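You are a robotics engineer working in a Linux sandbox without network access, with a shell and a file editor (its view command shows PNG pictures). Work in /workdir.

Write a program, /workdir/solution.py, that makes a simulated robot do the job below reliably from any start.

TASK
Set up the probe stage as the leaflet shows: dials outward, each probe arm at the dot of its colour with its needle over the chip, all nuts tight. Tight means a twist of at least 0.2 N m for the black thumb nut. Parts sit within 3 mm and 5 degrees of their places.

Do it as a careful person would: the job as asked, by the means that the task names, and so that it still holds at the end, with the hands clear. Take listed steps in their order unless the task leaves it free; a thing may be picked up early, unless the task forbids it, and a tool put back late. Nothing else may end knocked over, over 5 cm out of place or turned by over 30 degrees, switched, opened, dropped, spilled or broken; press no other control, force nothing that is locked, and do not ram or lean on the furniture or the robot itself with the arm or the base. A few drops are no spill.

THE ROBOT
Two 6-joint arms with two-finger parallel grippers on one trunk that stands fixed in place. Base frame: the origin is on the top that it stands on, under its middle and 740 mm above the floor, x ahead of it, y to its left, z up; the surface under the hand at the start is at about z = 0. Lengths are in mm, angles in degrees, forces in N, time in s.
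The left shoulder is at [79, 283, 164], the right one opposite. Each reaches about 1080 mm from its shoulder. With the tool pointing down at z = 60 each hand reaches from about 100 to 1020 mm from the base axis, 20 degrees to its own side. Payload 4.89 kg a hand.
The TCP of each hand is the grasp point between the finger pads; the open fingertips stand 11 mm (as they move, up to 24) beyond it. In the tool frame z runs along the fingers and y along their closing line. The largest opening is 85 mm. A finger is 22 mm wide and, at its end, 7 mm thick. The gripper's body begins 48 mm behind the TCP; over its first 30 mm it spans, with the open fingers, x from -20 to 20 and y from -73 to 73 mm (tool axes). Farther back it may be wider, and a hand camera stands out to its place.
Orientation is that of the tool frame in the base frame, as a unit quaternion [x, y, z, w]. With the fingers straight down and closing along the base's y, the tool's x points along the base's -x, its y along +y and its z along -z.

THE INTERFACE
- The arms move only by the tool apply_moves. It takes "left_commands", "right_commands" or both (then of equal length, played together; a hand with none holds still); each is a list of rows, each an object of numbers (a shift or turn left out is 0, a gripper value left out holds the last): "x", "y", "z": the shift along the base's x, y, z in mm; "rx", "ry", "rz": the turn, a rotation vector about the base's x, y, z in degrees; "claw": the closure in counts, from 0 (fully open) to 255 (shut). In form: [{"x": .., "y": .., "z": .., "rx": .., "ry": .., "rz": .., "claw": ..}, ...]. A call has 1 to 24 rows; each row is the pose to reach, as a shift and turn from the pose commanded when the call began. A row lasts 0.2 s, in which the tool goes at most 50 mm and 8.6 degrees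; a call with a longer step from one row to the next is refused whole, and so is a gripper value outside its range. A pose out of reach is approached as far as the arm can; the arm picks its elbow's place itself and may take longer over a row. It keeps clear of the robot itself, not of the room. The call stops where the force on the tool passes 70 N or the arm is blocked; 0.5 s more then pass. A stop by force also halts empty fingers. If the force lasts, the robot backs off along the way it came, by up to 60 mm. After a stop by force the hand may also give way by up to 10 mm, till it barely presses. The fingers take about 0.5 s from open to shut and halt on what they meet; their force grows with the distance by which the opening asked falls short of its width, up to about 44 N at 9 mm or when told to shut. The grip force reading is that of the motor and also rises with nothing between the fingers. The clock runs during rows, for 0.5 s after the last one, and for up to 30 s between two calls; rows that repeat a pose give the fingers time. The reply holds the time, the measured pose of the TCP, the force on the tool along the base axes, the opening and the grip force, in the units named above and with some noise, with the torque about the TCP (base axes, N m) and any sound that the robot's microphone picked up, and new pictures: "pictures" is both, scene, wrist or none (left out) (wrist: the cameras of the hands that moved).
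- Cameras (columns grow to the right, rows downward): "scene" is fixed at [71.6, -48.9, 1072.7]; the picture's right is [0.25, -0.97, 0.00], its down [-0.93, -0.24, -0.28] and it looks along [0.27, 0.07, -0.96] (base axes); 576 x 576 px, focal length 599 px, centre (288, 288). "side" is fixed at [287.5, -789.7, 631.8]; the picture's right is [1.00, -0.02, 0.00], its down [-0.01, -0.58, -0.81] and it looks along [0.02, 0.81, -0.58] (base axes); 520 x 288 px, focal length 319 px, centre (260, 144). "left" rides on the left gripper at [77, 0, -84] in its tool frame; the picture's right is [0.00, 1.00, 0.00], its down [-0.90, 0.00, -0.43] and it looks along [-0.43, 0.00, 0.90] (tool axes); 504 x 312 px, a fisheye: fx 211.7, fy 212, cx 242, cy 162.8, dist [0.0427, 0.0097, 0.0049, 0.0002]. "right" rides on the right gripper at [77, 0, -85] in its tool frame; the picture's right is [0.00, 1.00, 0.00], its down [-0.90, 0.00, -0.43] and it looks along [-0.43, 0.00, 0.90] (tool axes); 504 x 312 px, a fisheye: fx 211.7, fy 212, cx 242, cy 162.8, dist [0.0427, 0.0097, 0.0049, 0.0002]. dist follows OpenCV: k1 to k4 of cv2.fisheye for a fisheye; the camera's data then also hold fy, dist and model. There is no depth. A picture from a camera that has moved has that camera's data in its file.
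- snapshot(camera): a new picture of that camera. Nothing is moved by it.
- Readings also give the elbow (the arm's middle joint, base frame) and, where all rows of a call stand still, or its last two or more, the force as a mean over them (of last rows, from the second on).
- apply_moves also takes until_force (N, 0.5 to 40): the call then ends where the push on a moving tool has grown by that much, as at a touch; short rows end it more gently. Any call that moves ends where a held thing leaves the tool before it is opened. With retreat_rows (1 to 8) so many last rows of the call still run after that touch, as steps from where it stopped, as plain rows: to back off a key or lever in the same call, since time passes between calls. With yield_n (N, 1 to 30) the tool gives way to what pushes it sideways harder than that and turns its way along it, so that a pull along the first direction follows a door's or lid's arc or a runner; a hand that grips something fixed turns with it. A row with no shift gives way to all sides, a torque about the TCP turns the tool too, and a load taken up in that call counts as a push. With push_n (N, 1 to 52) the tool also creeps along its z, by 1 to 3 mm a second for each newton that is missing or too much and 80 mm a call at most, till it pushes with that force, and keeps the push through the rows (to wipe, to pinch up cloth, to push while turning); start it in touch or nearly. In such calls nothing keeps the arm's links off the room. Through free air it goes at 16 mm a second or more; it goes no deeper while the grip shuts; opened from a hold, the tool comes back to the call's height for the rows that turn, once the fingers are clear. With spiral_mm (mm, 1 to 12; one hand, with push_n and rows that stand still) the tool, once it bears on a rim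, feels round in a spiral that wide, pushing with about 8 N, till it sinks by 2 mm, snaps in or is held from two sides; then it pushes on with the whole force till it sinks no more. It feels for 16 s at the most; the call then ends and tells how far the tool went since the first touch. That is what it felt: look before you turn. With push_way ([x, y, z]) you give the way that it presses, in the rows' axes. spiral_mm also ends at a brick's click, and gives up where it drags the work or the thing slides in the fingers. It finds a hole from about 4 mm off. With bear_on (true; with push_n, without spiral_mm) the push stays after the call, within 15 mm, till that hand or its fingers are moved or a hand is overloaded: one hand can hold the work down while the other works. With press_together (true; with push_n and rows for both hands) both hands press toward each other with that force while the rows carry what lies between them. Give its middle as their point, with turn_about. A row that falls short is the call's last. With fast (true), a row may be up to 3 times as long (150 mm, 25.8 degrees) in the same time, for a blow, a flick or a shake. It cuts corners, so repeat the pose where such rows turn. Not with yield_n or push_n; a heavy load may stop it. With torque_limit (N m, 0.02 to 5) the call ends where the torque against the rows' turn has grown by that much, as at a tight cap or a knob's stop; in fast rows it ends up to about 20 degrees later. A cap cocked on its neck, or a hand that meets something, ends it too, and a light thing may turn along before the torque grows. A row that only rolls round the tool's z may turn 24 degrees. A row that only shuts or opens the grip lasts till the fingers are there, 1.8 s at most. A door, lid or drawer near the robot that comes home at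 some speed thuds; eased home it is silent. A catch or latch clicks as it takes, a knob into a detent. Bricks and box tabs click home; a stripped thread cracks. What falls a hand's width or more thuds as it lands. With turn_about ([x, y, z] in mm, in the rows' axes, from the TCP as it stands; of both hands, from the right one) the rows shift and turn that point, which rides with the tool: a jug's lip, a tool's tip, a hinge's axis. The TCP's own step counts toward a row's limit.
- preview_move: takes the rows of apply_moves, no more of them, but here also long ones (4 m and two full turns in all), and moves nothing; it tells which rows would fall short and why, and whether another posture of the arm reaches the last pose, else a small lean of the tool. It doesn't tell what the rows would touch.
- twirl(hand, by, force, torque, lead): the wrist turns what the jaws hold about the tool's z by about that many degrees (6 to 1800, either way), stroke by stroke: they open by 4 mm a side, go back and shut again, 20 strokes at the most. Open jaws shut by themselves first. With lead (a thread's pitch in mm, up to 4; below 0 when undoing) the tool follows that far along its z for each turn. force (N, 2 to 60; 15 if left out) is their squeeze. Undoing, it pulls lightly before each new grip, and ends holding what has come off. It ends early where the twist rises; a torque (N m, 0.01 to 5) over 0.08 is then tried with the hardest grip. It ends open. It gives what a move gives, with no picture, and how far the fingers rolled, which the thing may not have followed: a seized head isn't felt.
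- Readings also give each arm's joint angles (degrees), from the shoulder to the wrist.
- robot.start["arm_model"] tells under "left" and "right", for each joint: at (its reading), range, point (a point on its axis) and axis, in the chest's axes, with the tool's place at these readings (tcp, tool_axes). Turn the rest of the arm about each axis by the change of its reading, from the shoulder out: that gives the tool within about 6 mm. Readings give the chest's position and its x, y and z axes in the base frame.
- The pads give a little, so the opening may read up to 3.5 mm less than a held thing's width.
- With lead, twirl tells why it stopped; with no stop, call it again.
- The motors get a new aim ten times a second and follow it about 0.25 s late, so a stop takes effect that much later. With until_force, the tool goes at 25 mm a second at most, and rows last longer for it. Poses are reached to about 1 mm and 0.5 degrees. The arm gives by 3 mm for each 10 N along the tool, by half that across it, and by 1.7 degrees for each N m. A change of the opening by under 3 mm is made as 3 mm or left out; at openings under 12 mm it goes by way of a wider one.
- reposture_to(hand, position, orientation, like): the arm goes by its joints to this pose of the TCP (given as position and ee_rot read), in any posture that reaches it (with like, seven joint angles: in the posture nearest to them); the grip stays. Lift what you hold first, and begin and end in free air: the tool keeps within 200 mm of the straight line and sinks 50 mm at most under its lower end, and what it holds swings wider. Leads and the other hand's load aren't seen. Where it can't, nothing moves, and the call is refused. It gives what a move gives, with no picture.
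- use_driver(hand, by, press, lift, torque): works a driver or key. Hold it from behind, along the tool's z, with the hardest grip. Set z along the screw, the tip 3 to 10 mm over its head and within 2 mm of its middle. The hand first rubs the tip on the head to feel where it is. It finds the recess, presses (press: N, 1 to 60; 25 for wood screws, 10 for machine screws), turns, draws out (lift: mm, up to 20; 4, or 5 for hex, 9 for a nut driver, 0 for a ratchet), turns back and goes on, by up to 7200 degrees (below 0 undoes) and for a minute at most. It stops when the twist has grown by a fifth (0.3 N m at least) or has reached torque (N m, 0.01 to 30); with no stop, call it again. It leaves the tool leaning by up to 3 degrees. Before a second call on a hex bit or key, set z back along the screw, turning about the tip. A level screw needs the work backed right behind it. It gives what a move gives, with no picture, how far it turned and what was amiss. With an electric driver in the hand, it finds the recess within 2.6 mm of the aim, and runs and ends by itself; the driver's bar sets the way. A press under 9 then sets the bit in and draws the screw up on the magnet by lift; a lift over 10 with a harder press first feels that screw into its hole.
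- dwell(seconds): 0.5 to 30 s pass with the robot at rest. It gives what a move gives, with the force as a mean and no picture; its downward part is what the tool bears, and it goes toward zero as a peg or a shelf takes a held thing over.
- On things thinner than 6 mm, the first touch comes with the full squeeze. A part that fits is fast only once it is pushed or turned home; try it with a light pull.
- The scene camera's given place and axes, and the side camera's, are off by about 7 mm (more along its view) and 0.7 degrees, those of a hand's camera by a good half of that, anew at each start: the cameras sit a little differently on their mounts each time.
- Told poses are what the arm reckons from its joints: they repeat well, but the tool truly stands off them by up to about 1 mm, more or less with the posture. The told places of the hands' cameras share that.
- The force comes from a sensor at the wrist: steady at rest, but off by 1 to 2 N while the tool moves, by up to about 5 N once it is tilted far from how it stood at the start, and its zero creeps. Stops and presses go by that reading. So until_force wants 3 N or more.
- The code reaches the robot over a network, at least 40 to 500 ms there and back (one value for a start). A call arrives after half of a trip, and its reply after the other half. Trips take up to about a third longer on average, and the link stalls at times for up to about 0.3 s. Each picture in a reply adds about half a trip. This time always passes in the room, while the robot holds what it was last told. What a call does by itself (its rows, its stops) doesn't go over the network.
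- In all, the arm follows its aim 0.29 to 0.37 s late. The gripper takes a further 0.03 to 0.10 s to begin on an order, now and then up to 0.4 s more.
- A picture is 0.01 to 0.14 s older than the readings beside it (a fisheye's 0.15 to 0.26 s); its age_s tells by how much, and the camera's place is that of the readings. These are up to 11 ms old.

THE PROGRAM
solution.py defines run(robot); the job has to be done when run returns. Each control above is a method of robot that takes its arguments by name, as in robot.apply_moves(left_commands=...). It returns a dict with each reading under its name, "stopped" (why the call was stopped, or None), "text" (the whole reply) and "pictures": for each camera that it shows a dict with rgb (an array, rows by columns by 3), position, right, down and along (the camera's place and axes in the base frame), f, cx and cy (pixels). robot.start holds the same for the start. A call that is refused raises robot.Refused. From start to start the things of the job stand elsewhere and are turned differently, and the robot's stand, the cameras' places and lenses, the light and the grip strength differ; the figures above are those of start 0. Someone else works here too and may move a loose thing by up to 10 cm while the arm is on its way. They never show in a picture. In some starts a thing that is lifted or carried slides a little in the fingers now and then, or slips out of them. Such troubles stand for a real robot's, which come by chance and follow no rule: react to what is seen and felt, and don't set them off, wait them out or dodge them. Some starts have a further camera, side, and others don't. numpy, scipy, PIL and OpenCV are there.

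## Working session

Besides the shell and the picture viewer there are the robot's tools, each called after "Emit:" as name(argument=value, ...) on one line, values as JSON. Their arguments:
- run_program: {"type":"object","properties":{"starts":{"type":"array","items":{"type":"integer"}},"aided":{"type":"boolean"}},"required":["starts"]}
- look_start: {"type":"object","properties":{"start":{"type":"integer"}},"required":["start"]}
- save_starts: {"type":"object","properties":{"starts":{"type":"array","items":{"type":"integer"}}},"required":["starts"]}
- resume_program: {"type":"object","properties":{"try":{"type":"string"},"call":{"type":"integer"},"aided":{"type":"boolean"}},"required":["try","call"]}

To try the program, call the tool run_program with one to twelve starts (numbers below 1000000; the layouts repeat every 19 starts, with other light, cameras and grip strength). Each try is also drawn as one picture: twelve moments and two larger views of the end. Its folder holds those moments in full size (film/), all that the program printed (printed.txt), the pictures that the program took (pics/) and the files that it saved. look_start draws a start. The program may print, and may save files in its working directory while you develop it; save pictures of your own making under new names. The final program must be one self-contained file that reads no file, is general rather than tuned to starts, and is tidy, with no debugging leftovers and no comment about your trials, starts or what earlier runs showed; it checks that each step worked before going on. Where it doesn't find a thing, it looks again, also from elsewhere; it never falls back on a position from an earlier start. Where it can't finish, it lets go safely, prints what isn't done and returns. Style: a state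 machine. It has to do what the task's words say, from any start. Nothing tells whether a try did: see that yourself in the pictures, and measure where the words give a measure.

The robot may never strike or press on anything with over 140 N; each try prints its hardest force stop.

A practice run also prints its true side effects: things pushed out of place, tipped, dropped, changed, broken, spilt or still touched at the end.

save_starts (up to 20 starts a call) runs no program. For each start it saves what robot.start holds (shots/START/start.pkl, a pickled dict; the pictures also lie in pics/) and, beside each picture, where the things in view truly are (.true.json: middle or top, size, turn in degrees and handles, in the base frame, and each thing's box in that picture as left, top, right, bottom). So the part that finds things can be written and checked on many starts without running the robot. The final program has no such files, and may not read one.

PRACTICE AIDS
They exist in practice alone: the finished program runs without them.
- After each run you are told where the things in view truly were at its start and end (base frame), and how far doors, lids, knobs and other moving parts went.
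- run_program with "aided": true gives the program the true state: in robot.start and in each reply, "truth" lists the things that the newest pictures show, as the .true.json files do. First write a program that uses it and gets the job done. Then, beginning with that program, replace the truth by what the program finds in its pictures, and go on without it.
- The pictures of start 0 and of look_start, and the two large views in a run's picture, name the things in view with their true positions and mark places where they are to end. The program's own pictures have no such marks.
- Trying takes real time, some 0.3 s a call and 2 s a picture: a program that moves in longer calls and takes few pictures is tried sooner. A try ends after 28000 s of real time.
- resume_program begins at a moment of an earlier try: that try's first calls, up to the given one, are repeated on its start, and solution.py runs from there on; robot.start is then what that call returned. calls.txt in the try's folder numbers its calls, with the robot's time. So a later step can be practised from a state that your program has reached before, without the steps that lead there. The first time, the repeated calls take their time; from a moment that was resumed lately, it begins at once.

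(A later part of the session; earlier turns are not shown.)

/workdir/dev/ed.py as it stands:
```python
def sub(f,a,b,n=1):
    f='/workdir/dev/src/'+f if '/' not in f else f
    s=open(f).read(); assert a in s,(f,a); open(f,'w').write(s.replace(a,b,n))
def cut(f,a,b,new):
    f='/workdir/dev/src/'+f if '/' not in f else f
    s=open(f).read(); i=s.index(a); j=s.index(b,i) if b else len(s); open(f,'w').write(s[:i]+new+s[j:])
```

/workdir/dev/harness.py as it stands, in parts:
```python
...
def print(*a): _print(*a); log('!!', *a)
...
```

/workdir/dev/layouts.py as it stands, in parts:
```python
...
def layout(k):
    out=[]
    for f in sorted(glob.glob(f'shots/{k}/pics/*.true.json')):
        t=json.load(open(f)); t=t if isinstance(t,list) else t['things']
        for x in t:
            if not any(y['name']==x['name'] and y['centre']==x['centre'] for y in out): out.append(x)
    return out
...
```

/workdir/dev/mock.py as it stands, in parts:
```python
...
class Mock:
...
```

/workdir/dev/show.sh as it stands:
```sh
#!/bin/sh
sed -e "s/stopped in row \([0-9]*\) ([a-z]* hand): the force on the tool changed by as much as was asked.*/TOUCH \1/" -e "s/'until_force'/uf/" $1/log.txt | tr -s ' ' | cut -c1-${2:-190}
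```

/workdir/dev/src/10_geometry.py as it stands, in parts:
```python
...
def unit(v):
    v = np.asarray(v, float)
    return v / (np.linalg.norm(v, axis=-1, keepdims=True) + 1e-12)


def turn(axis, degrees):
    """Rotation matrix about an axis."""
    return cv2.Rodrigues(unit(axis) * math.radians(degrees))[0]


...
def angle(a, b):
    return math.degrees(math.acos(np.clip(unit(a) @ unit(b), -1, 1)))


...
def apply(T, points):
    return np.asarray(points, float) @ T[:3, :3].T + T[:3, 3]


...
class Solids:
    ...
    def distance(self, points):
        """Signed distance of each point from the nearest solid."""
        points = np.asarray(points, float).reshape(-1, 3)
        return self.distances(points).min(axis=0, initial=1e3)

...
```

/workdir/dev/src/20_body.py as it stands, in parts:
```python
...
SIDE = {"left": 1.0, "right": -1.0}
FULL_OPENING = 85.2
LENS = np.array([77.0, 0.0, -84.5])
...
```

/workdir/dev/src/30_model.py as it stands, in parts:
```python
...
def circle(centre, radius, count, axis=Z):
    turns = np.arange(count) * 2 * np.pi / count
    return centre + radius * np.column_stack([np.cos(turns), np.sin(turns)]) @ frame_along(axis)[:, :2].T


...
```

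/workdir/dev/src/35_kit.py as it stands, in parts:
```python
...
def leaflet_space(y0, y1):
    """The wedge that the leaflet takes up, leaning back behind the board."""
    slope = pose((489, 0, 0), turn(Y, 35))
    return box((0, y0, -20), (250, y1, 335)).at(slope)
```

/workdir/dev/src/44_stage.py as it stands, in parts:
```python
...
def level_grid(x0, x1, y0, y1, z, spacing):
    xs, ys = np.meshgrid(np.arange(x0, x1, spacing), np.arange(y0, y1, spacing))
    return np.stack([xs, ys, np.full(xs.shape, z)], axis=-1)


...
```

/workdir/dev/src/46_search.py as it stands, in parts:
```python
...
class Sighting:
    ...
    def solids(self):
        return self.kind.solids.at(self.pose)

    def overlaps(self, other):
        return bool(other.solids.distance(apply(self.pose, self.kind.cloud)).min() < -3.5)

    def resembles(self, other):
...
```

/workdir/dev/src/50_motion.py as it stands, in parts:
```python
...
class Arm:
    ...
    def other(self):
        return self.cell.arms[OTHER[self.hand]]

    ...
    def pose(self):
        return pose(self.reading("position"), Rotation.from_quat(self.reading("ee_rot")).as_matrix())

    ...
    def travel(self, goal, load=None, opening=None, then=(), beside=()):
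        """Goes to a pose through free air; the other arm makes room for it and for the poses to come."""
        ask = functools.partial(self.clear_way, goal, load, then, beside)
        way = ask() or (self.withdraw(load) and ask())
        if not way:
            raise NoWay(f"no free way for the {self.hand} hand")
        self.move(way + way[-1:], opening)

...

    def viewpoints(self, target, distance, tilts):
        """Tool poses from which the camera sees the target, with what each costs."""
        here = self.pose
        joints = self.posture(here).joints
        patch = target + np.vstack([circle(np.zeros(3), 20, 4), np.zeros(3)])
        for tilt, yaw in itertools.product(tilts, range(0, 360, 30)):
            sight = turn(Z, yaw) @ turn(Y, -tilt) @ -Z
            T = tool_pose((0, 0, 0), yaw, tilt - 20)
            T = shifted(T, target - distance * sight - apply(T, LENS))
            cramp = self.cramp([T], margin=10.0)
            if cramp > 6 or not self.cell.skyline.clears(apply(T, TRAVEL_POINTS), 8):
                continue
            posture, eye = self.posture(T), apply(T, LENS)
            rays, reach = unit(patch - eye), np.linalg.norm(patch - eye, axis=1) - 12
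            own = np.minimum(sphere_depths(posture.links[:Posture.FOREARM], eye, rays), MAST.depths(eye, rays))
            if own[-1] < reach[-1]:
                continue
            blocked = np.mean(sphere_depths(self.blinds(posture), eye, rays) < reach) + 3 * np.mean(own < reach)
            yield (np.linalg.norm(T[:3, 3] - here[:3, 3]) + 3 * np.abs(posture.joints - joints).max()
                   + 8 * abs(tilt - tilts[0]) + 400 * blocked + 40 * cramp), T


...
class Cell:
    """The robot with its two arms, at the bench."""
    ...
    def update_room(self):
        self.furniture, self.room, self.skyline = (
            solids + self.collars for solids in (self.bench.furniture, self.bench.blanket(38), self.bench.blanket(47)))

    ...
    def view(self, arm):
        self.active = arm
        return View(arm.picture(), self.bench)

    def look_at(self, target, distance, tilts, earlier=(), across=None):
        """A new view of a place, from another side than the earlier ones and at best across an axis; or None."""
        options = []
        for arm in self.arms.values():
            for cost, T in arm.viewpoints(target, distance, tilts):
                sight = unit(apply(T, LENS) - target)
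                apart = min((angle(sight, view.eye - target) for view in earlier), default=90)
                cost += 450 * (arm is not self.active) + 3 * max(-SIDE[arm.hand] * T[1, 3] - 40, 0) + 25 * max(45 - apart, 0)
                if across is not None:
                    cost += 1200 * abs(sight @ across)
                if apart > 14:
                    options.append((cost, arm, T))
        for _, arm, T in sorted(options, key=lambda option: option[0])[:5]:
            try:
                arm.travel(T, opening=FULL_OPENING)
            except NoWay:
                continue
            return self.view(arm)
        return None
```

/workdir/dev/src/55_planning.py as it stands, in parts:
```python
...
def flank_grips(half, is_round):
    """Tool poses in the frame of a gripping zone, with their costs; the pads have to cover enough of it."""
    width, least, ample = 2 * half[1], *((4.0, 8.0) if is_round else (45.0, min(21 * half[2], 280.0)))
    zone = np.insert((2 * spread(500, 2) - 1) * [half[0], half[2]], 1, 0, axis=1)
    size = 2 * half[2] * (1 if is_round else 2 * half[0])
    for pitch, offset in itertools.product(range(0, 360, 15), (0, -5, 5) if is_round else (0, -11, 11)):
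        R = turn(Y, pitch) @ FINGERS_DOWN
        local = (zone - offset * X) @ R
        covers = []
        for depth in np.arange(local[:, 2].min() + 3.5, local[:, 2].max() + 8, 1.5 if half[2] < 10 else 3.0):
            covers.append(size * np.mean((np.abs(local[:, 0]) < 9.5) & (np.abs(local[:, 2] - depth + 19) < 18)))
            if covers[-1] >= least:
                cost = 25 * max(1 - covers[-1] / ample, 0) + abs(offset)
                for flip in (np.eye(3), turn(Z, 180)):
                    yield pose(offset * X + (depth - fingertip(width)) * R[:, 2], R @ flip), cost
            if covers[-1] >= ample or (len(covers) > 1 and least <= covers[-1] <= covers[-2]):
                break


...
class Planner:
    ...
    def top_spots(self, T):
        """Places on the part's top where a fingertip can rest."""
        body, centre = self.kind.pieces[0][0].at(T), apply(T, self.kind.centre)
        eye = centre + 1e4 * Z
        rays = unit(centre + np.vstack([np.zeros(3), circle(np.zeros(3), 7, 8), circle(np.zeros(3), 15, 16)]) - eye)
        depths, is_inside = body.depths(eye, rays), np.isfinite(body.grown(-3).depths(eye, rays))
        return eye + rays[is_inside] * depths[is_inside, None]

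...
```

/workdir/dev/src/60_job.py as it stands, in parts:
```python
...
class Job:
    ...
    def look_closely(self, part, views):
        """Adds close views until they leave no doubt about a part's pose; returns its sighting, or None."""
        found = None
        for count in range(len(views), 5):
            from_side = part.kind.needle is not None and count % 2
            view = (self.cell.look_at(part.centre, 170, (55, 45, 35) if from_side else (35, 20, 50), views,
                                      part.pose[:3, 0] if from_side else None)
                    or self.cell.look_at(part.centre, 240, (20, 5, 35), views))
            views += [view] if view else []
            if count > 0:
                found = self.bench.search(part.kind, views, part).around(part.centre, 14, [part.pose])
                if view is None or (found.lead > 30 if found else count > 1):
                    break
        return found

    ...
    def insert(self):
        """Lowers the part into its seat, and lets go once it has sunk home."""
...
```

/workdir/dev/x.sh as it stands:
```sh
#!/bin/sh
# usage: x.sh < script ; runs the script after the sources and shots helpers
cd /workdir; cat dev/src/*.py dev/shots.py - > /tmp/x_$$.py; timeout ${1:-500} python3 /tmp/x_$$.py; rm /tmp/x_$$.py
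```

```bash
cd /workdir && for k in 6 7 15; do echo "== $k"; grep -n -B6 -A12 MAKE_ROOM /tmp/mock$k.txt | cut -c1-200 | head -34; done; grep refused /tmp/mock14.txt | cut -c1-200; grep refused /tmp/mock3.txt | cut -c1-200
```

```text
== 6
182- 469.6 CHECK the yellow probe arm at the yellow dot #86
183- 473.6    seen in [85, 86] [229.5 159.5  56. ] yaw 122.0 tilt 0.0 sup 0.70 share 1.00 lead inf 
184- 473.6    misfit [ 0.  0.  0. -0.]
185- 473.6 INSPECT blue probe arm #87
186- 490.0    seen in [87, 88] [142.9 356.   15. ] yaw 179.0 tilt 90.0 sup 0.70 share 1.00 lead inf 
187- 490.0 APPROACH blue probe arm #89
188: 490.0 MAKE_ROOM blue probe arm #89
189- 490.0 !! make_room: there is no way to take the blue probe arm
190- 490.0 RECOVER blue probe arm #89
191- 490.0 INSPECT blue probe arm #89
192- 495.4    seen in [89, 90] [142.9 356.   15. ] yaw 179.0 tilt 90.0 sup 0.70 share 1.00 lead inf 
193- 495.4 APPROACH blue probe arm #91
194: 495.4 MAKE_ROOM blue probe arm #91
195- 495.4 !! make_room: there is no way to take the blue probe arm
196- 495.4 RECOVER blue probe arm #91
197- 495.4 INSPECT blue probe arm #91
198- 500.6    seen in [91, 92] [142.9 356.   15. ] yaw 179.0 tilt 90.0 sup 0.70 share 1.00 lead inf 
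199- 500.6 APPROACH blue probe arm #93
200: 500.6 MAKE_ROOM blue probe arm #93
201- 500.6 !! make_room: there is no way to take the blue probe arm
202- 500.6 RECOVER blue probe arm #93
203- 500.6 INSPECT blue probe arm #93
204- 506.0    seen in [93, 94] [142.9 356.   15. ] yaw 179.0 tilt 90.0 sup 0.70 share 1.00 lead inf 
205- 506.0 APPROACH blue probe arm #95
206: 506.0 MAKE_ROOM blue probe arm #95
207- 506.0 !! make_room: there is no way to take the blue probe arm
208- 506.0 RECOVER blue probe arm #95
209- 506.0 INSPECT blue probe arm #95
210- 511.2    seen in [95, 96] [142.9 356.   15. ] yaw 179.0 tilt 90.0 sup 0.70 share 1.00 lead inf 
211- 511.2 APPROACH blue probe arm #97
212: 511.2 MAKE_ROOM blue probe arm #97
213- 511.2 !! make_room: there is no way to take the blue probe arm
214- 511.2 RECOVER blue probe arm #97
215- 511.2 INSPECT blue probe arm #97
== 7
322- 733.2    seen in [132, 133] [316.5 -40.5  68. ] yaw -152.0 tilt 0.0 sup 0.70 share 1.00 lead inf 
323- 733.2    misfit [ 0.  -7.5  0.   0. ]
324- 733.2    misfit [ 0.  -7.5  0.   0. ]
325- 733.2 INSPECT thumb nut #134
326- 733.2    seen in [] [ 161.3 -470.5    6.8] yaw -71.0 tilt 38.0 sup 0.70 share 1.00 lead inf 
327- 733.2 APPROACH thumb nut #134
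328: 733.2 MAKE_ROOM thumb nut #134
329- 734.2      apply r 1 {} [315.8 -41.6 154.1] F [0. 0. 0.] o 0.0  
330- 744.2      apply r 12 {'until_force': 3} [ 174.3 -483.7   35.6] F [0. 0. 0.] o 0.0  
331- 748.0      apply r 15 {'push_n': 3, 'push_way': [0, 0, -1]} [ 189.8 -541.7   35.6] F [0. 0. 0.] o 0.0  
332- 749.8 INSPECT thumb nut #134
333- 762.2    seen in [134, 135] [ 176.8 -528.4    6.8] yaw -71.0 tilt 38.0 sup 0.70 share 1.00 lead inf 
334- 762.2 APPROACH thumb nut #136
335- 762.2    plan 3 right lean 37/75 yaw 7 tip [-0.6 -2.1  8.2] cost 0 slack 14
336- 763.2      apply r 1 {} [ 182.3 -547.5   88.1] F [0. 0. 0.] o 39.760000000000005  
337- 772.2 GRASP thumb nut #136
338- 772.2    hover #136 shift [0. 0. 0.] yaw 0.0 sup 0.70 share 1.00 
339- 776.2      apply r 10 {'until_force': 6} [ 184.3 -527.5   30.9] F [0. 0. 0.] o 39.760000000000005  
340- 777.2      apply r 1 {} [ 184.3 -527.5   30.9] F [0. 0. 0.] o 25.584321117032705  
== 15
181- 501.4 CHECK the blue probe arm at the blue dot #86
182- 505.4    seen in [85, 86] [ 316.5 -179.5   56. ] yaw -58.0 tilt 0.0 sup 0.70 share 1.00 lead inf 
183- 505.4    misfit [ 0.  0.  0. -0.]
184- 505.4 INSPECT yellow probe arm #87
185- 512.4    seen in [87, 88] [ 126.8 -327.3    1. ] yaw -32.0 tilt 1.0 sup 0.70 share 1.00 lead inf 
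186- 512.4 APPROACH yellow probe arm #89
187: 512.4 MAKE_ROOM yellow probe arm #89
188- 513.4      apply l 1 {} [ 125.2 -284.8  142. ] F [0. 0. 0.] o 0.0  
189- 521.8      apply l 12 {'until_force': 3} [ 129.  -319.7   29.5] F [0. 0. 0.] o 0.0  
190- 525.6      apply l 15 {'push_n': 3, 'push_way': [0, 0, -1]} [ 129.  -259.7   29.5] F [0. 0. 0.] o 0.0  
191- 527.4 INSPECT yellow probe arm #89
192- 533.6    seen in [89, 90] [ 126.8 -267.3    1. ] yaw -32.0 tilt 1.0 sup 0.70 share 1.00 lead inf 
193- 533.6 APPROACH yellow probe arm #91
194- 533.6    plan 1 left lean 1/0 yaw 148 tip [-2.   0.   5.5] cost 4 slack 14
195- 534.6      apply l 1 {} [ 132.6 -253.5   83.2] F [0. 0. 0.] o 26.061176470588236  
196- 538.8 GRASP yellow probe arm #91
197- 538.8    hover #91 shift [0. 0. 0.] yaw 0.0 sup 0.70 share 1.00 
198- 542.8      apply l 10 {'until_force': 6} [ 125.6 -266.5   30.8] F [0. 0. 0.] o 26.061176470588236  
199- 543.8      apply l 1 {} [ 125.6 -266.5   30.8] F [0. 0. 0.] o 12.00000000015082  
  70.0    preview refused left [430.  285.9 370. ] [ 25.1 811.9 370. ] other [ 52.8 102.2 212.4] would fall short: row 5 of 22 gap 9
  70.0    preview refused left [430.  285.9 370. ] [ 25.1 811.9 370. ] other [ 52.8 102.2 212.4] would fall short: row 5 of 22 gap 9
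 368.8    preview refused right [ 452. -455.  370.] [  25.1 -812.1  370. ] other [ 251.1 -247.4  100.1] would fall short: row 3 of 14 gap 10
 368.8    preview refused right [ 452. -455.  370.] [  25.1 -812.1  370. ] other [ 251.1 -247.4  100.1] would fall short: row 3 of 14 gap 10
 368.8    preview refused right [ 452. -455.  370.] [  25.1 -812.1  370. ] other [ 251.1 -247.4  100.1] would fall short: row 5 of 18 gap 10
 368.8    preview refused right [ 452. -455.  370.] [-137.3 -760.6  370. ] other [ 251.1 -247.4  100.1] would fall short: row 4 of 22 gap 8
 368.8    preview refused right [ 452. -455.  370.] [-137.3 -760.6  370. ] other [ 251.1 -247.4  100.1] would fall short: row 4 of 22 gap 8
 368.8    preview refused right [ 452. -455.  370.] [-137.3 -760.6  370. ] other [ 251.1 -247.4  100.1] would fall short: row 6 of 24 gap 8
 368.8    preview refused right [ 452. -455.  370.] [-262.7 -645.3  370. ] other [ 251.1 -247.4  100.1] would fall short: row 4 of 24 gap 8
 368.8    preview refused right [ 452. -455.  370.] [-262.7 -645.3  370. ] other [ 251.1 -247.4  100.1] would fall short: row 4 of 24 gap 8
 368.8    preview refused right [ 452. -455.  370.] [-262.7 -645.3  370. ] other [ 251.1 -247.4  100.1] would fall short: row 5 of 24 gap 8
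 368.8    preview refused right [ 452. -455.  370.] [ 225.7 -777.   370. ] other [ 251.1 -247.4  100.1] would fall short: row 3 of 10 gap 10
 368.8    preview refused right [ 452. -455.  370.] [ 225.7 -777.   370. ] other [ 251.1 -247.4  100.1] would fall short: row 3 of 10 gap 10
 368.8    preview refused right [ 452. -455.  370.] [ 225.7 -777.   370. ] other [ 251.1 -247.4  100.1] would fall short: row 5 of 14 gap 10
  71.4    preview refused left [429.7 286.  370. ] [ 24.7 811.9 370. ] other [ 52.8 102.2 212.4] would fall short: row 5 of 22 gap 9
  71.4    preview refused left [429.7 286.  370. ] [ 24.7 811.9 370. ] other [ 52.8 102.2 212.4] would fall short: row 5 of 22 gap 9
```

```bash
cd /workdir && cat dev/layouts.py; python3 - <<'EOF'
import sys; sys.path.insert(0,'dev')
from layouts import layout
import numpy as np
for k in range(19):
    out=[]
    for t in layout(k):
        if any(w in t['name'] for w in ('nut','probe arm','positioner','chuck','carrier')):
            c=np.array(t['centre']); d=min(np.hypot(c[0]-60,c[1]-s*420) for s in (1,-1))
            if d<170 or t['tilt']>5 or c[0]<165: out.append('%s(%.0f,%.0f,%.0f d%.0f y%.0f t%.0f)'%(t['name'][:10],*c,d,t['yaw'],t['tilt']))
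    print(k,' '.join(out))
EOF
```

```text
import json,glob,pickle,numpy as np
def layout(k):
    out=[]
    for f in sorted(glob.glob(f'shots/{k}/pics/*.true.json')):
        t=json.load(open(f)); t=t if isinstance(t,list) else t['things']
        for x in t:
            if not any(y['name']==x['name'] and y['centre']==x['centre'] for y in out): out.append(x)
    return out
if __name__=='__main__':
  for k in range(19):
    L=layout(k); s=pickle.load(open(f'shots/{k}/start.pkl','rb'))
    sh={'brass chuck':'CH','chip carrier':'CA','probe positioner':'P','black thumb nut':'N','probe stage leaflet':'LF','pink kit board':'B'}
    print(k,len(L),'L',np.round(s['left_position']),'R',np.round(s['right_position']),' '.join(f"{sh.get(x['name'],x['name'][0])}({x['centre'][0]:.0f},{x['centre'][1]:.0f},{x['centre'][2]:.0f},y{x['yaw']:.0f}{',t%d'%x['tilt'] if x['tilt']>2 else ''})" for x in sorted(L,key=lambda x:sh.get(x['name'],'a'))))
0 probe posi(190,347,25 d149 y-89 t0) blue probe(94,165,6 d257 y64 t1) yellow pro(172,-238,14 d214 y76 t90) probe posi(104,-144,17 d279 y-121 t0) black thum(89,-244,7 d178 y-162 t0) black thum(64,287,7 d133 y88 t0)
1 probe posi(266,-411,21 d206 y-108 t13) yellow pro(154,-240,11 d203 y-121 t138) probe posi(23,-111,17 d311 y49 t0) black thum(167,-331,15 d139 y5 t0) black thum(130,153,7 d276 y-68 t0)
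2 probe posi(29,96,17 d325 y-23 t0) probe posi(296,-396,24 d237 y113 t14) probe posi(4,-121,17 d304 y-136 t0) green prob(231,190,14 d287 y109 t90) black thum(71,176,7 d244 y41 t0)
3 probe posi(270,389,21 d212 y-11 t18) red probe (231,-203,18 d276 y-147 t7) probe posi(144,-314,17 d135 y73 t0) blue probe(143,247,10 d192 y157 t6) yellow pro(92,-176,6 d246 y-37 t1) black thum(193,-361,15 d145 y-73 t0) black thum(28,213,7 d209 y-79 t0)
4 probe posi(103,-139,17 d284 y-72 t0) blue probe(87,177,6 d244 y-44 t1) yellow pro(113,-300,6 d131 y47 t1) black thum(194,-325,15 d164 y-90 t0) black thum(109,255,7 d172 y-37 t0)
5 probe posi(74,-58,17 d362 y9 t0) probe posi(83,-142,17 d279 y69 t0) blue probe(130,252,10 d182 y-10 t4) probe posi(23,274,17 d151 y145 t0) black thum(79,-305,7 d117 y41 t0)
6 probe posi(79,96,17 d325 y-143 t0) blue probe(170,360,15 d125 y179 t90) probe posi(145,301,21 d146 y118 t13) black thum(72,-238,7 d182 y97 t0) black thum(184,460,15 d130 y-165 t0)
7 probe posi(74,-124,17 d296 y151 t0) blue probe(92,143,6 d279 y32 t1) probe posi(99,-47,17 d375 y37 t0) black thum(157,-471,10 d110 y-71 t38)
8 probe posi(26,236,17 d187 y72 t0) red probe (260,-242,25 d268 y99 t15) probe posi(198,-415,14 d138 y1 t90) blue probe(127,199,6 d231 y110 t90) yellow pro(160,-288,10 d166 y173 t6) black thum(198,-346,15 d157 y-160 t0) black thum(158,327,12 d135 y160 t53)
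9 probe posi(107,16,17 d407 y-124 t0) blue probe(128,199,6 d231 y-115 t1) yellow pro(176,-253,14 d203 y103 t6) black thum(166,-374,15 d116 y101 t0) black thum(158,331,11 d132 y64 t44)
10 probe posi(73,92,17 d328 y-78 t0) red probe (265,-281,14 d248 y179 t90) probe posi(86,-85,17 d336 y180 t0) blue probe(150,192,10 d245 y56 t8) yellow pro(130,-207,6 d224 y-122 t1) green prob(250,222,25 d274 y-94 t15) black thum(210,-354,15 d164 y8 t0) black thum(180,376,12 d128 y139 t48) black thum(69,173,7 d247 y144 t0)
11 probe posi(317,472,25 d262 y-118 t16) probe posi(103,-20,17 d402 y-104 t0) probe posi(27,195,17 d227 y103 t0) yellow pro(123,-135,6 d292 y48 t90) black thum(120,324,7 d113 y-5 t0)
12 probe posi(109,-66,17 d357 y-5 t0) red probe (249,-269,17 d242 y-90 t6) probe posi(107,-184,17 d241 y-173 t0) blue probe(158,198,8 d243 y103 t90) probe posi(19,-158,17 d265 y-163 t0) black thum(168,-362,15 d123 y-179 t0) black thum(213,354,15 d167 y152 t0) black thum(252,-399,9 d193 y94 t15) black thum(155,341,9 d124 y4 t14)
13 blue probe(138,270,6 d169 y-88 t1) black thum(50,-160,7 d260 y-165 t0) black thum(68,237,7 d183 y150 t0)
14 probe posi(38,-163,17 d258 y134 t0) blue probe(146,184,10 d251 y139 t6) probe posi(221,384,22 d165 y151 t16) green prob(253,209,22 d286 y-119 t11) black thum(119,-236,7 d193 y-84 t0)
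15 probe posi(24,-108,17 d314 y-141 t0) blue probe(138,104,6 d325 y-104 t1) probe posi(148,200,17 d237 y-95 t0) yellow pro(104,-313,6 d116 y-32 t1) black thum(167,-479,15 d122 y137 t0) black thum(89,221,7 d201 y-177 t0)
16 probe posi(84,77,17 d344 y92 t0) probe posi(82,-52,17 d369 y-81 t0) probe posi(43,155,17 d266 y-102 t0) yellow pro(118,-300,6 d133 y-165 t1) probe posi(9,-132,17 d292 y-157 t0) black thum(178,-373,15 d127 y-143 t0)
17 blue probe(145,144,6 d289 y-77 t1) yellow pro(155,-246,10 d198 y-112 t6) probe posi(103,21,17 d401 y170 t0) black thum(179,-380,15 d126 y-21 t0) black thum(59,214,7 d206 y175 t0)
18 probe posi(104,30,17 d392 y-178 t0) probe posi(110,-64,17 d359 y48 t0) blue probe(80,222,6 d199 y2 t1) black thum(155,-271,9 d177 y20 t14) black thum(244,-399,9 d185 y156 t16) black thum(104,320,7 d109 y85 t0)
```

```bash
cd /workdir && dev/show.sh runs/014_start6 | grep -v "head pan" | grep -A14 "INSPECT blue" | head -70
```

```text
 621.0 INSPECT blue probe arm #99
 646.1 seen in [99, 100] [143.6 366.2 7.6] yaw 179.4 tilt 86.6 sup 0.51 share 0.64 lead 113 | err [ 1.1 0.4 -2.7] yaw 179/179 tilt 87/90
 646.1 APPROACH blue probe arm #101
 646.1 plan 3 left lean 50/90 yaw -3 tip [-11.9 -5.7 6. ] cost 12 slack 14
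 648.6 apply l 1 {} [168.1 346.4 82.7] F [-0.8 0. 1.3] o 25.6 
 655.8 GRASP blue probe arm #101
 655.8 hover #101 shift [-1.3 -1.7 0. ] yaw 0.4 sup 0.77 share 0.72 | err [-0.2 -1.1 -2.6] yaw 180/179 tilt 87/90
 660.4 apply l 10 {uf: 6} [171.5 360.1 31.1] F [0.5 1.3 1.8] o 25.6 
 661.7 apply l 1 {} [171.5 360.1 31.1] F [0.2 1.5 2.3] o 12.0 
 663.7 CARRY blue probe arm #102
 663.7 in hand #102 fit 17 shift [-1.8 -0.2 3.8] turn [-0.5 -8.4 0.3] sup 0.41 | err [-5.2 0.3 0.3] yaw -180/-177 tilt 87/79
 668.4 SET_DOWN blue probe arm #103
 668.4 in hand #103 fit 14 shift [-12.9 -0.1 1.9] turn [ -0.3 -27.6 0.2] sup 0.51 | err [ 0.9 0.6 -1. ] yaw 0/0 tilt 90/93
 672.8 apply l 8 {uf: 4} [410.1 330.5 68.2] F [-0.2 -0.5 0.9] o 12.0 TOUCH 8
 672.8 lowered: off [ 1.1 0.5 -0.7] yaw 81.2 target [423.6 335.8 30. ]
--
 675.9 INSPECT blue probe arm #104
 683.2 seen in [104, 105] [408.7 337.6 12.7] yaw -5.8 tilt 90.4 sup 0.71 share 0.59 lead 47 | err [ 0.5 -0.1 0.6] yaw -6/-5 tilt 90/90
 683.2 APPROACH blue probe arm #106
 683.2 plan 3 right lean 41/90 yaw -6 tip [-5.8 3.8 6. ] cost 12 slack 14
 685.4 apply r 1 {} [ 431.8 -286.5 370.1] F [-0.1 -0.5 0. ] o 26.0 
 700.1 GRASP blue probe arm #106
 700.1 hover #106 shift [-0.1 1.4 -0. ] yaw 1.0 sup 0.73 share 0.46 | err [0.3 0.9 0.6] yaw -5/-5 tilt 90/90
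 704.7 apply r 10 {uf: 6} [387.3 334.7 35.7] F [ 1.7 -0.4 -1.8] o 26.0 
 706.0 apply r 1 {} [387.1 334.8 36. ] F [ 1.4 0. -0.4] o 12.0 
 707.9 CARRY blue probe arm #107
 707.9 in hand #107 fit 2 shift [-1.1 0.8 -0.1] turn [ 0. -4.6 0. ] sup 0.73 | err [ 1.5 1. -0. ] yaw -5/-5 tilt 91/90
 713.1 SET_DOWN blue probe arm #108
 713.1 in hand #108 fit 0 shift [0.2 0.3 0.1] turn [-0.1 -6.3 -0. ] sup 0.71 | err [-0.6 1.1 1.1] yaw -30/149 tilt 90/90
 716.9 apply r 8 {uf: 4} [363.8 307.3 51.5] F [-0.5 0.7 3. ] o 12.0 TOUCH 6
 716.9 lowered: off [ 0.3 -0.7 1.2] yaw -174.1 target [346.6 325.1 30. ]
--
 720.0 INSPECT blue probe arm #109
 728.8 seen in [109, 110] [346.8 325.1 29.6] yaw 73.0 tilt 90.0 sup 0.71 share 0.31 lead 80 | err [ 0.3 0.3 -0.4] yaw 73/-1 tilt 90/90
 728.8 APPROACH blue probe arm #111
 728.8 plan 2 left lean 45/45 yaw -124 tip [-5.1 0. 9.1] cost 8 slack 14
 731.0 apply l 1 {} [-136.6 760. 369.1] F [ 0.7 -0.2 0.5] o 26.0 
 746.4 GRASP blue probe arm #111
 746.4 hover #111 shift [ 0. -1.4 -0. ] yaw 65.5 sup 0.79 share 0.15 | err [ 0.3 -1.1 -0.4] yaw 138/-1 tilt 90/90
 751.0 apply l 10 {uf: 6} [332.7 301.5 51.2] F [ 1.3 -1.7 0.9] o 26.0 
 752.3 apply l 1 {} [332.6 301.5 51.2] F [ 1.7 -1.7 0.8] o 12.0 
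 754.1 CARRY blue probe arm #112
 754.1 in hand #112 fit 0 shift [0.7 0.8 0.1] turn [ 0.7 -0.1 0.4] sup 0.63 | err [ 1.4 -1.2 -0.2] yaw 133/156 tilt 90/90
 759.0 SET_DOWN blue probe arm #113
 759.0 in hand #113 fit 0 shift [1.6 0.5 0.3] turn [ 0.8 -0.8 0.5] sup 0.71 | err [ 1.3 -0.2 -0.8] yaw -121/-120 tilt 1/1
 760.7 apply l 1 {} [352.4 337. 46.1] F [-0.5 1.5 0.7] o 12.0 
 762.5 apply l 8 {uf: 4} [352.3 336.1 36.9] F [-0.6 1.1 1.9] o 12.0 TOUCH 5
--
 765.7 INSPECT blue probe arm #114
 778.0 seen in [114, 115] [342.1 316.8 8.3] yaw -120.1 tilt 1.6 sup 0.73 share 0.54 lead 101 | err [ 0.5 -0.9 -0.5] yaw -120/-120 tilt 2/1
 778.0 APPROACH blue probe arm #116
 778.0 plan 1 left lean 2/0 yaw 60 tip [-2. 0. 5.5] cost 4 slack 14
 780.5 apply l 1 {} [367.5 305.6 87.3] F [-0.4 0.2 0.5] o 26.4 
 784.5 GRASP blue probe arm #116
 784.5 hover #116 shift [-0.7 0.3 -0.1] yaw -0.2 sup 0.76 share 0.49 | err [-0.1 -0.7 -0.5] yaw -120/-120 tilt 2/1
 789.1 apply l 10 {uf: 6} [342.2 318.2 38.1] F [-0.5 -0.4 0.3] o 26.4 
 790.3 apply l 1 {} [342.3 318.3 38.2] F [ 0.1 -0.6 0.8] o 12.0 
 792.2 CARRY blue probe arm #117
 792.2 in hand #117 fit 0 shift [0.4 0.3 0.2] turn [0. 0.6 0.2] sup 0.57 | err [-0.7 -0.7 -1.2] yaw -120/-120 tilt 1/1
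 796.3 INSERT the blue probe arm at the blue dot #118
 796.3 in hand #118 fit 0 shift [-0.3 0.7 0.4] turn [-0.1 -0.3 0.3] sup 0.67 | err [ 0.6 -0.7 -0.3] yaw -58/-58 tilt 1/1
 796.3 stage [274.2 88.7 0.1] d [ 0.5 -1.8 -0.3] sup 0.78
 798.3 in hand #119 fit 0 shift [-0.3 1.1 0.7] turn [-0. -1.4 0.1] sup 0.69 | err [-0.5 -1.2 0.1] yaw -58/-58 tilt 1/1
```

```bash
cd /workdir && cat > /tmp/e.py <<'EOF'
import sys; sys.path.insert(0,'/workdir/dev')
from ed import *
sub('50_motion.py','''    def viewpoints(self, target, distance, tilts):
        """Tool poses from which the camera sees the target, with what each costs."""''','''    def viewpoints(self, target, distance, tilts, glances):
        """Tool poses from which the camera sees the target, so far to the side of its axis, with what each costs."""''')
sub('50_motion.py','''        for tilt, yaw in itertools.product(tilts, range(0, 360, 30)):
            sight = turn(Z, yaw) @ turn(Y, -tilt) @ -Z
''','''        for tilt, yaw, glance in itertools.product(tilts, range(0, 360, 30), glances):
            sight = turn(Z, yaw) @ turn(Y, -tilt) @ turn(X, glance) @ -Z
''')
sub('50_motion.py','def look_at(self, target, distance, tilts, earlier=(), across=None):','def look_at(self, target, distance, tilts, earlier=(), across=None, glances=(0,)):')
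sub('50_motion.py','arm.viewpoints(target, distance, tilts):','arm.viewpoints(target, distance, tilts, glances):')
EOF
python3 /tmp/e.py && cat dev/mock.py > /tmp/m.py && cat >> /tmp/m.py <<'EOF'
m=Mock(0); c=Cell(m); st=pose((273,-110,0)); c.bench.stage=c.bench.board=st; c.bench.leaflet=leaflet_space(-350,130); c.update_room()
for name,P in [('n7',(157,-471,10))]+[('%d@%d'%(d,a),np.array([60,-420,8])+turn(Z,a)@X*d) for d in (92,110,135) for a in (-120,-75,-30,15,60,105,150)]+[('mast',p) for p in ((65,0,8),(0,70,8),(-50,100,8),(-50,-250,8),(480,-100,8),(520,-400,8),(560,200,8))]:
    P=np.array(P,float); out=[]
    for dist,tilts,gl in ((170,(35,20,50),(0,)),(170,(20,0,40),(35,-35)),(240,(20,5,35),(0,)),(220,(20,0,40),(35,-35)),(300,(20,5,35),(0,))):
        out.append('%2d/%2d'%tuple(len(list(a.viewpoints(P,dist,tilts,gl))) for a in c.arms.values()))
    print('%8s'%name,P.round(),'  '.join(out))
EOF
dev/x.sh 400 < /tmp/m.py
```

```text
      n7 [ 157. -471.   10.]  0/ 0   0/ 0   0/ 0  13/20   2/ 4
 92@-120 [  14. -500.    8.]  0/ 0   0/ 0   0/ 0   0/ 6   0/ 2
  92@-75 [  84. -509.    8.]  0/ 0   0/ 0   0/ 0   1/12   0/ 3
  92@-30 [ 140. -466.    8.]  0/ 0   0/ 0   0/ 0  11/10   1/ 3
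   92@15 [ 149. -396.    8.]  0/ 0   0/ 0   4/ 0  20/12   5/ 3
   92@60 [ 106. -340.    8.]  0/ 0   0/ 0   3/ 0  27/ 7   9/ 3
  92@105 [  36. -331.    8.]  0/ 0   0/ 0   4/ 0  28/12   9/ 3
  92@150 [ -20. -374.    8.]  0/ 0   0/ 0   3/ 0  17/10   8/ 3
110@-120 [   5. -515.    8.]  0/ 0   0/ 0   0/ 0   0/13   0/ 3
 110@-75 [  88. -526.    8.]  0/ 0   0/ 0   0/ 0   1/20   0/ 4
 110@-30 [ 155. -475.    8.]  0/ 0   0/ 0   0/ 0  10/20   2/ 4
  110@15 [ 166. -392.    8.]  0/ 0   0/ 0   7/ 0  19/19   7/ 4
  110@60 [ 115. -325.    8.]  1/ 0   0/ 0   8/ 0  30/12  13/ 4
 110@105 [  32. -314.    8.]  0/ 0   0/ 0   7/ 0  27/20  13/ 4
 110@150 [ -35. -365.    8.]  0/ 0   0/ 0   7/ 0  17/20  11/ 4
135@-120 [  -7. -537.    8.]  0/ 2   0/ 0   0/ 3   0/15   0/ 6
 135@-75 [  95. -550.    8.]  0/ 3   0/ 0   0/ 5   2/26   0/ 7
 135@-30 [ 177. -487.    8.]  0/ 2   0/ 0   2/ 4  11/25   3/ 6
  135@15 [ 190. -385.    8.]  5/ 3   0/ 0  12/ 5  19/24  10/ 7
  135@60 [ 128. -303.    8.]  4/ 2   0/ 0  13/ 4  30/14  22/ 7
 135@105 [  25. -290.    8.]  4/ 3   0/ 0  13/ 5  23/26  16/ 7
 135@150 [ -57. -352.    8.]  1/ 2   0/ 0  10/ 4  13/25  15/ 7
    mast [65.  0.  8.]  0/ 0   0/ 0   9/ 8  25/28   9/ 9
    mast [ 0. 70.  8.]  0/ 1   0/ 0   7/ 4  22/28  15/ 7
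    mast [-50. 100.   8.]  7/ 3   0/ 0   9/ 6  23/26  16/ 7
    mast [ -50. -250.    8.] 23/ 6   0/ 0  26/19  13/32  26/22
    mast [ 480. -100.    8.] 17/17   0/ 0  31/31  20/15  31/31
    mast [ 520. -400.    8.]  2/19   0/ 0   5/30  17/39   6/30
    mast [560. 200.   8.] 15/14   0/ 0  26/22  30/24  28/23
```

```bash
cd /workdir && sed -i 's/((170,(35,20,50),(0,)),(170,(20,0,40),(35,-35)),(240,(20,5,35),(0,)),(220,(20,0,40),(35,-35)),(300,(20,5,35),(0,)))/((170,(35,20,50),(0,)),(200,(20,0,40),(25,-25)),(205,(20,0,40),(30,-30)),(220,(20,0,40),(35,-35)),(280,(20,5,35),(0,30,-30)))/' /tmp/m.py && dev/x.sh 400 < /tmp/m.py
```

```text
      n7 [ 157. -471.   10.]  0/ 0   6/ 5  10/ 9  13/20  13/34
 92@-120 [  14. -500.    8.]  0/ 0   0/ 1   0/ 0   0/ 6   0/19
  92@-75 [  84. -509.    8.]  0/ 0   0/ 2   0/ 0   1/12   3/26
  92@-30 [ 140. -466.    8.]  0/ 0   5/ 1   4/ 0  11/10  10/28
   92@15 [ 149. -396.    8.]  0/ 0  17/ 2  15/ 0  20/12  31/26
   92@60 [ 106. -340.    8.]  0/ 0  24/ 1  14/ 0  27/ 7  43/28
  92@105 [  36. -331.    8.]  0/ 0  23/ 2  18/ 0  28/12  38/27
  92@150 [ -20. -374.    8.]  0/ 0  15/ 1  11/ 0  17/10  30/26
110@-120 [   5. -515.    8.]  0/ 0   0/ 2   0/ 2   0/13   0/21
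 110@-75 [  88. -526.    8.]  0/ 0   0/ 5   0/ 3   1/20   2/31
 110@-30 [ 155. -475.    8.]  0/ 0   5/ 4   7/ 3  10/20  11/34
  110@15 [ 166. -392.    8.]  0/ 0  23/ 5  17/ 3  19/19  36/32
  110@60 [ 115. -325.    8.]  1/ 0  24/ 3  18/ 3  30/12  48/34
 110@105 [  32. -314.    8.]  0/ 0  28/ 5  20/ 3  27/20  45/32
 110@150 [ -35. -365.    8.]  0/ 0  16/ 4  14/ 3  17/20  29/32
135@-120 [  -7. -537.    8.]  0/ 2   0/ 7   0/ 8   0/15   2/29
 135@-75 [  95. -550.    8.]  0/ 3   0/14   0/13   2/26   2/40
 135@-30 [ 177. -487.    8.]  0/ 2   8/14   6/12  11/25  16/41
  135@15 [ 190. -385.    8.]  5/ 3  25/14  18/13  19/24  40/41
  135@60 [ 128. -303.    8.]  4/ 2  26/ 8  21/ 6  30/14  59/41
 135@105 [  25. -290.    8.]  4/ 3  29/14  19/13  23/26  47/41
 135@150 [ -57. -352.    8.]  1/ 2  17/14  13/12  13/25  29/37
    mast [65.  0.  8.]  0/ 0  17/18  16/18  25/28  50/50
    mast [ 0. 70.  8.]  0/ 1  20/20  17/14  22/28  46/35
    mast [-50. 100.   8.]  7/ 3  24/16  17/13  23/26  50/37
    mast [ -50. -250.    8.] 23/ 6  21/35  15/22  13/32  41/52
    mast [ 480. -100.    8.] 17/17  25/24  13/11  20/15  71/70
    mast [ 520. -400.    8.]  2/19  16/40  10/29  17/39  29/73
    mast [560. 200.   8.] 15/14  31/26  21/18  30/24  63/53
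```

```bash
cd /workdir && cat > /tmp/e.py <<'EOF'
import sys; sys.path.insert(0,'/workdir/dev')
from ed import *
cut('50_motion.py','    def look_at(self',None,'''    def look_at(self, target, distance, tilts, earlier=(), across=None):
        """A new view of a place, from another side than the earlier ones and at best across an axis; or None.

        Where no camera can face the place, one glances at it from a little farther off.
        """
        for stance in ((distance, tilts, (0,)), (distance + 30, (20, 0, 40), (25, -25)),
                       (distance + 75, (20, 5, 35), (0, 30, -30))):
            options = []
            for arm in self.arms.values():
                for cost, T in arm.viewpoints(target, *stance):
                    sight = unit(apply(T, LENS) - target)
                    apart = min((angle(sight, view.eye - target) for view in earlier), default=90)
                    cost += 450 * (arm is not self.active) + 3 * max(-SIDE[arm.hand] * T[1, 3] - 40, 0)
                    cost += 25 * max(45 - apart, 0) + (0 if across is None else 1200 * abs(sight @ across))
                    if apart > 14:
                        options.append((cost, arm, T))
            for _, arm, T in sorted(options, key=lambda option: option[0])[:4]:
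                try:
                    arm.travel(T, opening=FULL_OPENING)
                except NoWay:
                    continue
                return self.view(arm)
        return None


''')
sub('60_job.py','''            view = (self.cell.look_at(part.centre, 170, (55, 45, 35) if from_side else (35, 20, 50), views,
                                      part.pose[:3, 0] if from_side else None)
                    or self.cell.look_at(part.centre, 240, (20, 5, 35), views))
''','''            view = self.cell.look_at(part.centre, 170, (55, 45, 35) if from_side else (35, 20, 50), views,
                                     part.pose[:3, 0] if from_side else None)
''')
sub('46_search.py','''        return bool(other.solids.distance(apply(self.pose, self.kind.cloud)).min() < -3.5)
''','''        points = apply(self.pose, np.vstack([self.kind.cloud, self.kind.centre]))
        return bool(other.solids.distance(points).min() < -3.5)
''')
sub('55_planning.py','''np.vstack([np.zeros(3), circle(np.zeros(3), 7, 8), circle(np.zeros(3), 15, 16)])''','''level_grid(-20, 21, -20, 21, 0, 5).reshape(-1, 3)''')
sub('55_planning.py','(0, -5, 5) if is_round else (0, -11, 11)','(0, -4, 4, -7, 7) if is_round else (0, -11, 11, -19, 19)')
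EOF
python3 /tmp/e.py; dev/show.sh runs/014_start14 | grep -v "head pan" | tail -60 | head -40; dev/show.sh runs/014_start17 | grep -v "head pan" | grep -n "#14[0-9]" 
```

```text
 0.0 LOCATE #0
 1.1 apply l 1 {} [520.1 369.2 340.3] F [ 0.3 0.6 -0.4] o 85.1 
 4.7 CALIBRATE #1
 24.0 mount [ 1.6 0.7 5.1 0. -0.2 -0.3] stage [272.8 -11.6 0. ] yaw -0.2 tilt 0.0 sup 0.81
 45.8 mount [-1.7 -4.5 3.9 0.1 0.2 0.2] stage [272.3 -9.8 0. ] yaw 0.0 tilt 0.0 sup 0.82
 45.8 SURVEY #9
 117.9 missing {}
 117.9 red(250,-248,t0) blu(127,200,t8) gre(241,187,t11) chu(464,258,t0) yel(196,-248,t0) pos(274,-384,t0) pos(306,179,t0) pos(228,380,t16) pos(43,-167,t0) chi(422,-305,t0) thu(302,288,t0) t
 117.9 cpu 14
 117.9 INSPECT chuck #24
 136.1 seen in [24, 25] [464.4 257.8 8.1] yaw 172.2 tilt 0.0 sup 0.69 share 0.86 lead 120 | err [ 0.4 -1.2 0.1] yaw 172/-29 tilt 0/0
 136.1 APPROACH chuck #26
 136.1 plan 1 left lean 0/0 yaw -23 tip [0. 0. 6.5] cost 0 slack 14
 138.7 apply l 1 {} [465.6 256.6 92.8] F [ 0.4 -0.1 0. ] o 67.3 
 144.1 GRASP chuck #26
 144.1 hover #26 shift [0. 0.2 0.2] yaw 0.0 sup 0.73 share 0.87 | err [ 0.4 -0.9 0.2] yaw 172/-29 tilt 0/0
 149.2 apply l 10 {uf: 6} [465.1 258.3 34.8] F [0.2 0.5 0.5] o 67.3 
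 151.2 apply l 1 {} [464.8 258.4 34.9] F [-0.1 0.2 0.7] o 53.6 
 153.2 CARRY chuck #27
 153.2 in hand #27 fit 0 shift [ 0.9 -0.4 0.2] turn [0.1 0.6 0. ] sup 0.66 | err [ 0.6 -1. -0.2] yaw 172/-29 tilt 0/0
 158.2 INSERT the chuck #28
 158.2 in hand #28 fit 0 shift [ 1.1 -0.4 0.1] turn [-0. -0.9 0. ] sup 0.57 | err [-0.7 -0.9 0.5] yaw 180/-22 tilt 2/1
 158.2 stage [272.8 -11.3 0. ] d [ 0.2 -0.6 -0.1] sup 0.67
 164.2 apply l 14 {uf: 7} [273.9 -11.2 52.9] F [ 0.1 0.1 -2.1] o 53.6 TOUCH 14
 164.2 lowered: off [-0.4 0. 0.2] yaw -0.0 target [272.8 -11.3 26. ]
 165.7 apply l 1 {} [273.9 -11.3 52.9] F [-0.1 0.1 0.2] o 67.3 
 167.7 CHECK the chuck #30
 174.4 seen in [29, 30] [272.6 -11.8 26.1] yaw -177.9 tilt 0.0 sup 0.68 share 0.96 lead 86 | err [-0.4 -1.8 0.1] yaw -178/-22 tilt 0/0
 174.4 stage [272.7 -11.6 -0.1] d [ 0.1 -0.9 -0.1] sup 0.72
 174.4 misfit [0.2 0.3 0. 0. ]
 174.4 INSPECT chip carrier #31
 183.6 seen in [31, 32] [ 422.2 -305.2 8.1] yaw 153.6 tilt 0.0 sup 0.76 share 0.87 lead 288 | err [-0.8 0.8 -0.4] yaw 154/154 tilt 0/0
 183.6 APPROACH chip carrier #33
 183.6 plan 1 right lean 0/0 yaw 19 tip [0. 0. 6.5] cost 7 slack 14
 186.0 apply r 1 {} [ 423.6 -306.4 91.9] F [ 0.6 -0.8 0.1] o 50.2 
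 190.4 GRASP chip carrier #33
 190.4 hover #33 shift [-0.5 0. -0. ] yaw 0.1 sup 0.74 share 0.94 | err [-1.3 0.8 -0.4] yaw 154/154 tilt 0/0
 195.7 apply r 10 {uf: 6} [ 421.4 -305.3 37.4] F [ 0.2 -0.6 1.2] o 50.2 
 197.8 apply r 1 {} [ 421.3 -305.2 37.6] F [-0.1 -0.5 0.6] o 36.1 
 199.8 CARRY chip carrier #34
383:1382.3 CHECK the thumb nut at the red dot #141
387:1390.5 RECOVER the thumb nut at the red dot #143
388:1390.5 SEARCH the thumb nut at the red dot #143
390:1404.1 SURVEY #146
```

```bash
cd /workdir && dev/show.sh runs/014_start14 | grep -v "head pan" | tail -22;  dev/show.sh runs/014_start17 | grep -v "head pan" | sed -n 360,400p
```

```text
 197.8 apply r 1 {} [ 421.3 -305.2 37.6] F [-0.1 -0.5 0.6] o 36.1 
 199.8 CARRY chip carrier #34
 199.8 in hand #34 fit 0 shift [-0.7 0.8 0.2] turn [ 0.1 -1.1 0. ] sup 0.60 | err [-0.6 0.9 0.3] yaw 154/154 tilt 1/0
 211.0 apply r 20 {} [274.5 -10.6 110.7] F [-0.2 -0.5 1.3] o 0.0 stopped in row 19 (right hand): the held thing left the tool; the commanded pose is now the measured one 
 211.0 !! carry: stopped in row 19 (right hand): the held thing left the tool; the commanded pose is now the measured one
 211.0 RECOVER the chip carrier #35
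 212.4 apply r 1 {} [274.5 -10.7 110.4] F [ 0.2 -0.5 1. ] o 50.5 
 212.4 SEARCH the chip carrier #35
 225.0 missing {'chip carrier': 1}
 225.0 SURVEY #38
 285.4 missing {'chip carrier': 1}
 285.4 red(250,-248,t0) blu(127,199,t8) gre(241,186,t12) yel(197,-248,t0) pos(307,179,t0) pos(275,-385,t0) pos(43,-167,t3) pos(228,380,t15) thu(302,288,t0) thu(229,315,t0) thu(119,-236,t0) t
 285.4 cpu 16
 285.4 SURVEY #52
 458.8 missing {'chip carrier': 1}
 458.8 red(249,-248,t0) blu(127,200,t8) gre(242,186,t11) yel(196,-248,t0) pos(228,380,t16) pos(306,179,t0) pos(274,-385,t0) pos(42,-169,t0) thu(228,315,t0) thu(303,288,t0) thu(309,-305,t0) t
 458.8 cpu 23
 458.8 SURVEY #78
 619.5 missing {'chip carrier': 1}
 619.5 red(250,-248,t0) blu(127,199,t6) gre(241,186,t10) yel(196,-248,t0) pos(42,-167,t0) pos(227,380,t16) pos(274,-384,t0) pos(306,179,t0) thu(119,-236,t0) thu(228,315,t0) thu(302,288,t0) t
 619.5 cpu 17
 638.9 !! Not done: the chip carrier, the positioner at the red dot, the positioner at the yellow dot, the positioner at the green dot, the positioner at the blue dot, the red probe arm at t
1344.6 apply r 1 {} [228.9 59.8 96.4] F [ 0.3 0.4 -0.9] o 41.2 
1346.5 CHECK the thumb nut at the yellow dot #134
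1350.6 seen in [133, 134] [227.6 59.9 68.2] yaw 8.3 tilt 0.0 sup 0.65 share 0.58 lead 99 | err [-1.4 -0.1 0.2] yaw 8/163 tilt 0/0
1350.6 stage [270.7 -9.3 -0.1] d [-1. -0.1 0.2] sup 0.72
1350.6 misfit [ 0.4 -7.2 0. 0. ]
1350.6 misfit [ 0.4 -7.2 0. 0. ]
1350.6 INSPECT thumb nut #135
1357.6 seen in [135, 136] [229.8 289.3 8.7] yaw 22.8 tilt 0.0 sup 0.63 share 0.85 lead 94 | err [-1.2 0.3 0.7] yaw 23/-127 tilt 0/0
1357.6 APPROACH thumb nut #137
1357.6 plan 1 right lean 0/0 yaw 83 tip [0. 0. 4.] cost 0 slack 14
1359.6 apply r 1 {} [232.3 288.2 94.6] F [-1. -1.8 0.1] o 40.0 
1362.7 GRASP thumb nut #137
1362.7 hover #137 shift [ 0.1 -0.4 -0. ] yaw -0.0 sup 0.64 share 0.91 | err [-1.1 -0.1 0.6] yaw 23/-127 tilt 0/0
1367.4 apply r 10 {uf: 6} [230. 289. 35.9] F [ 0.5 0.1 -0.9] o 40.0 
1368.6 apply r 1 {} [230. 289.1 36.1] F [ 0.2 0.1 -0.7] o 25.2 
1370.5 CARRY thumb nut #138
1370.5 in hand #138 fit 15 shift [-2. 1.1 3.7] turn [ 0.1 -1.2 0. ] sup 0.66 | err [-0.8 2.3 -3. ] yaw 23/-128 tilt 2/0
1374.3 INSERT the thumb nut at the red dot #139
1374.3 in hand #139 fit 0 shift [-2.4 1.1 3.6] turn [ 0.1 -3.7 0. ] sup 0.71 | err [-0.7 2.2 -3.2] yaw 28/-122 tilt 2/2
1374.3 stage [271.5 -9.6 -0.3] d [ 0.8 -0.2 0. ] sup 0.84
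1379.1 apply r 12 {uf: 7} [316.4 58.4 109. ] F [0.8 0.5 0.3] o 25.2 TOUCH 11
1379.1 lowered: off [ 0.2 -0.4 2.3] yaw 0.1 target [315. 59.9 75.2]
1380.4 apply r 1 {} [316.3 58.3 109. ] F [ 1. 0.4 -0.3] o 39.6 
1382.3 CHECK the thumb nut at the red dot #141
1390.5 seen in [140, 141, 142] nothing
1390.5 stage [271.5 -9.5 -0.1] d [ 0.8 -0.2 0.1] sup 0.70
1390.5 !! check: the thumb nut at the red dot does not sit as it should
1390.5 RECOVER the thumb nut at the red dot #143
1390.5 SEARCH the thumb nut at the red dot #143
1404.1 missing {'thumb nut': 1}
1404.1 SURVEY #146
1466.3 missing {}
1466.3 thu(228,60,t3)
1466.3 INSPECT thumb nut #162
1475.9 seen in [162, 163] [227.9 59.7 68.5] yaw -162.0 tilt 0.0 sup 0.68 share 0.02 lead 118 | err [-1.1 -0.3 0.5] yaw -162/163 tilt 0/0
1475.9 APPROACH thumb nut #164
1475.9 MAKE_ROOM thumb nut #164
1475.9 !! make_room: there is no way to take the thumb nut
1475.9 RECOVER thumb nut #164
1475.9 INSPECT thumb nut #164
1486.8 seen in [164, 165] [228. 59.6 68.7] yaw -160.3 tilt 0.0 sup 0.67 share 0.08 lead 125 | err [-1. -0.4 0.7] yaw -160/163 tilt 0/0
```

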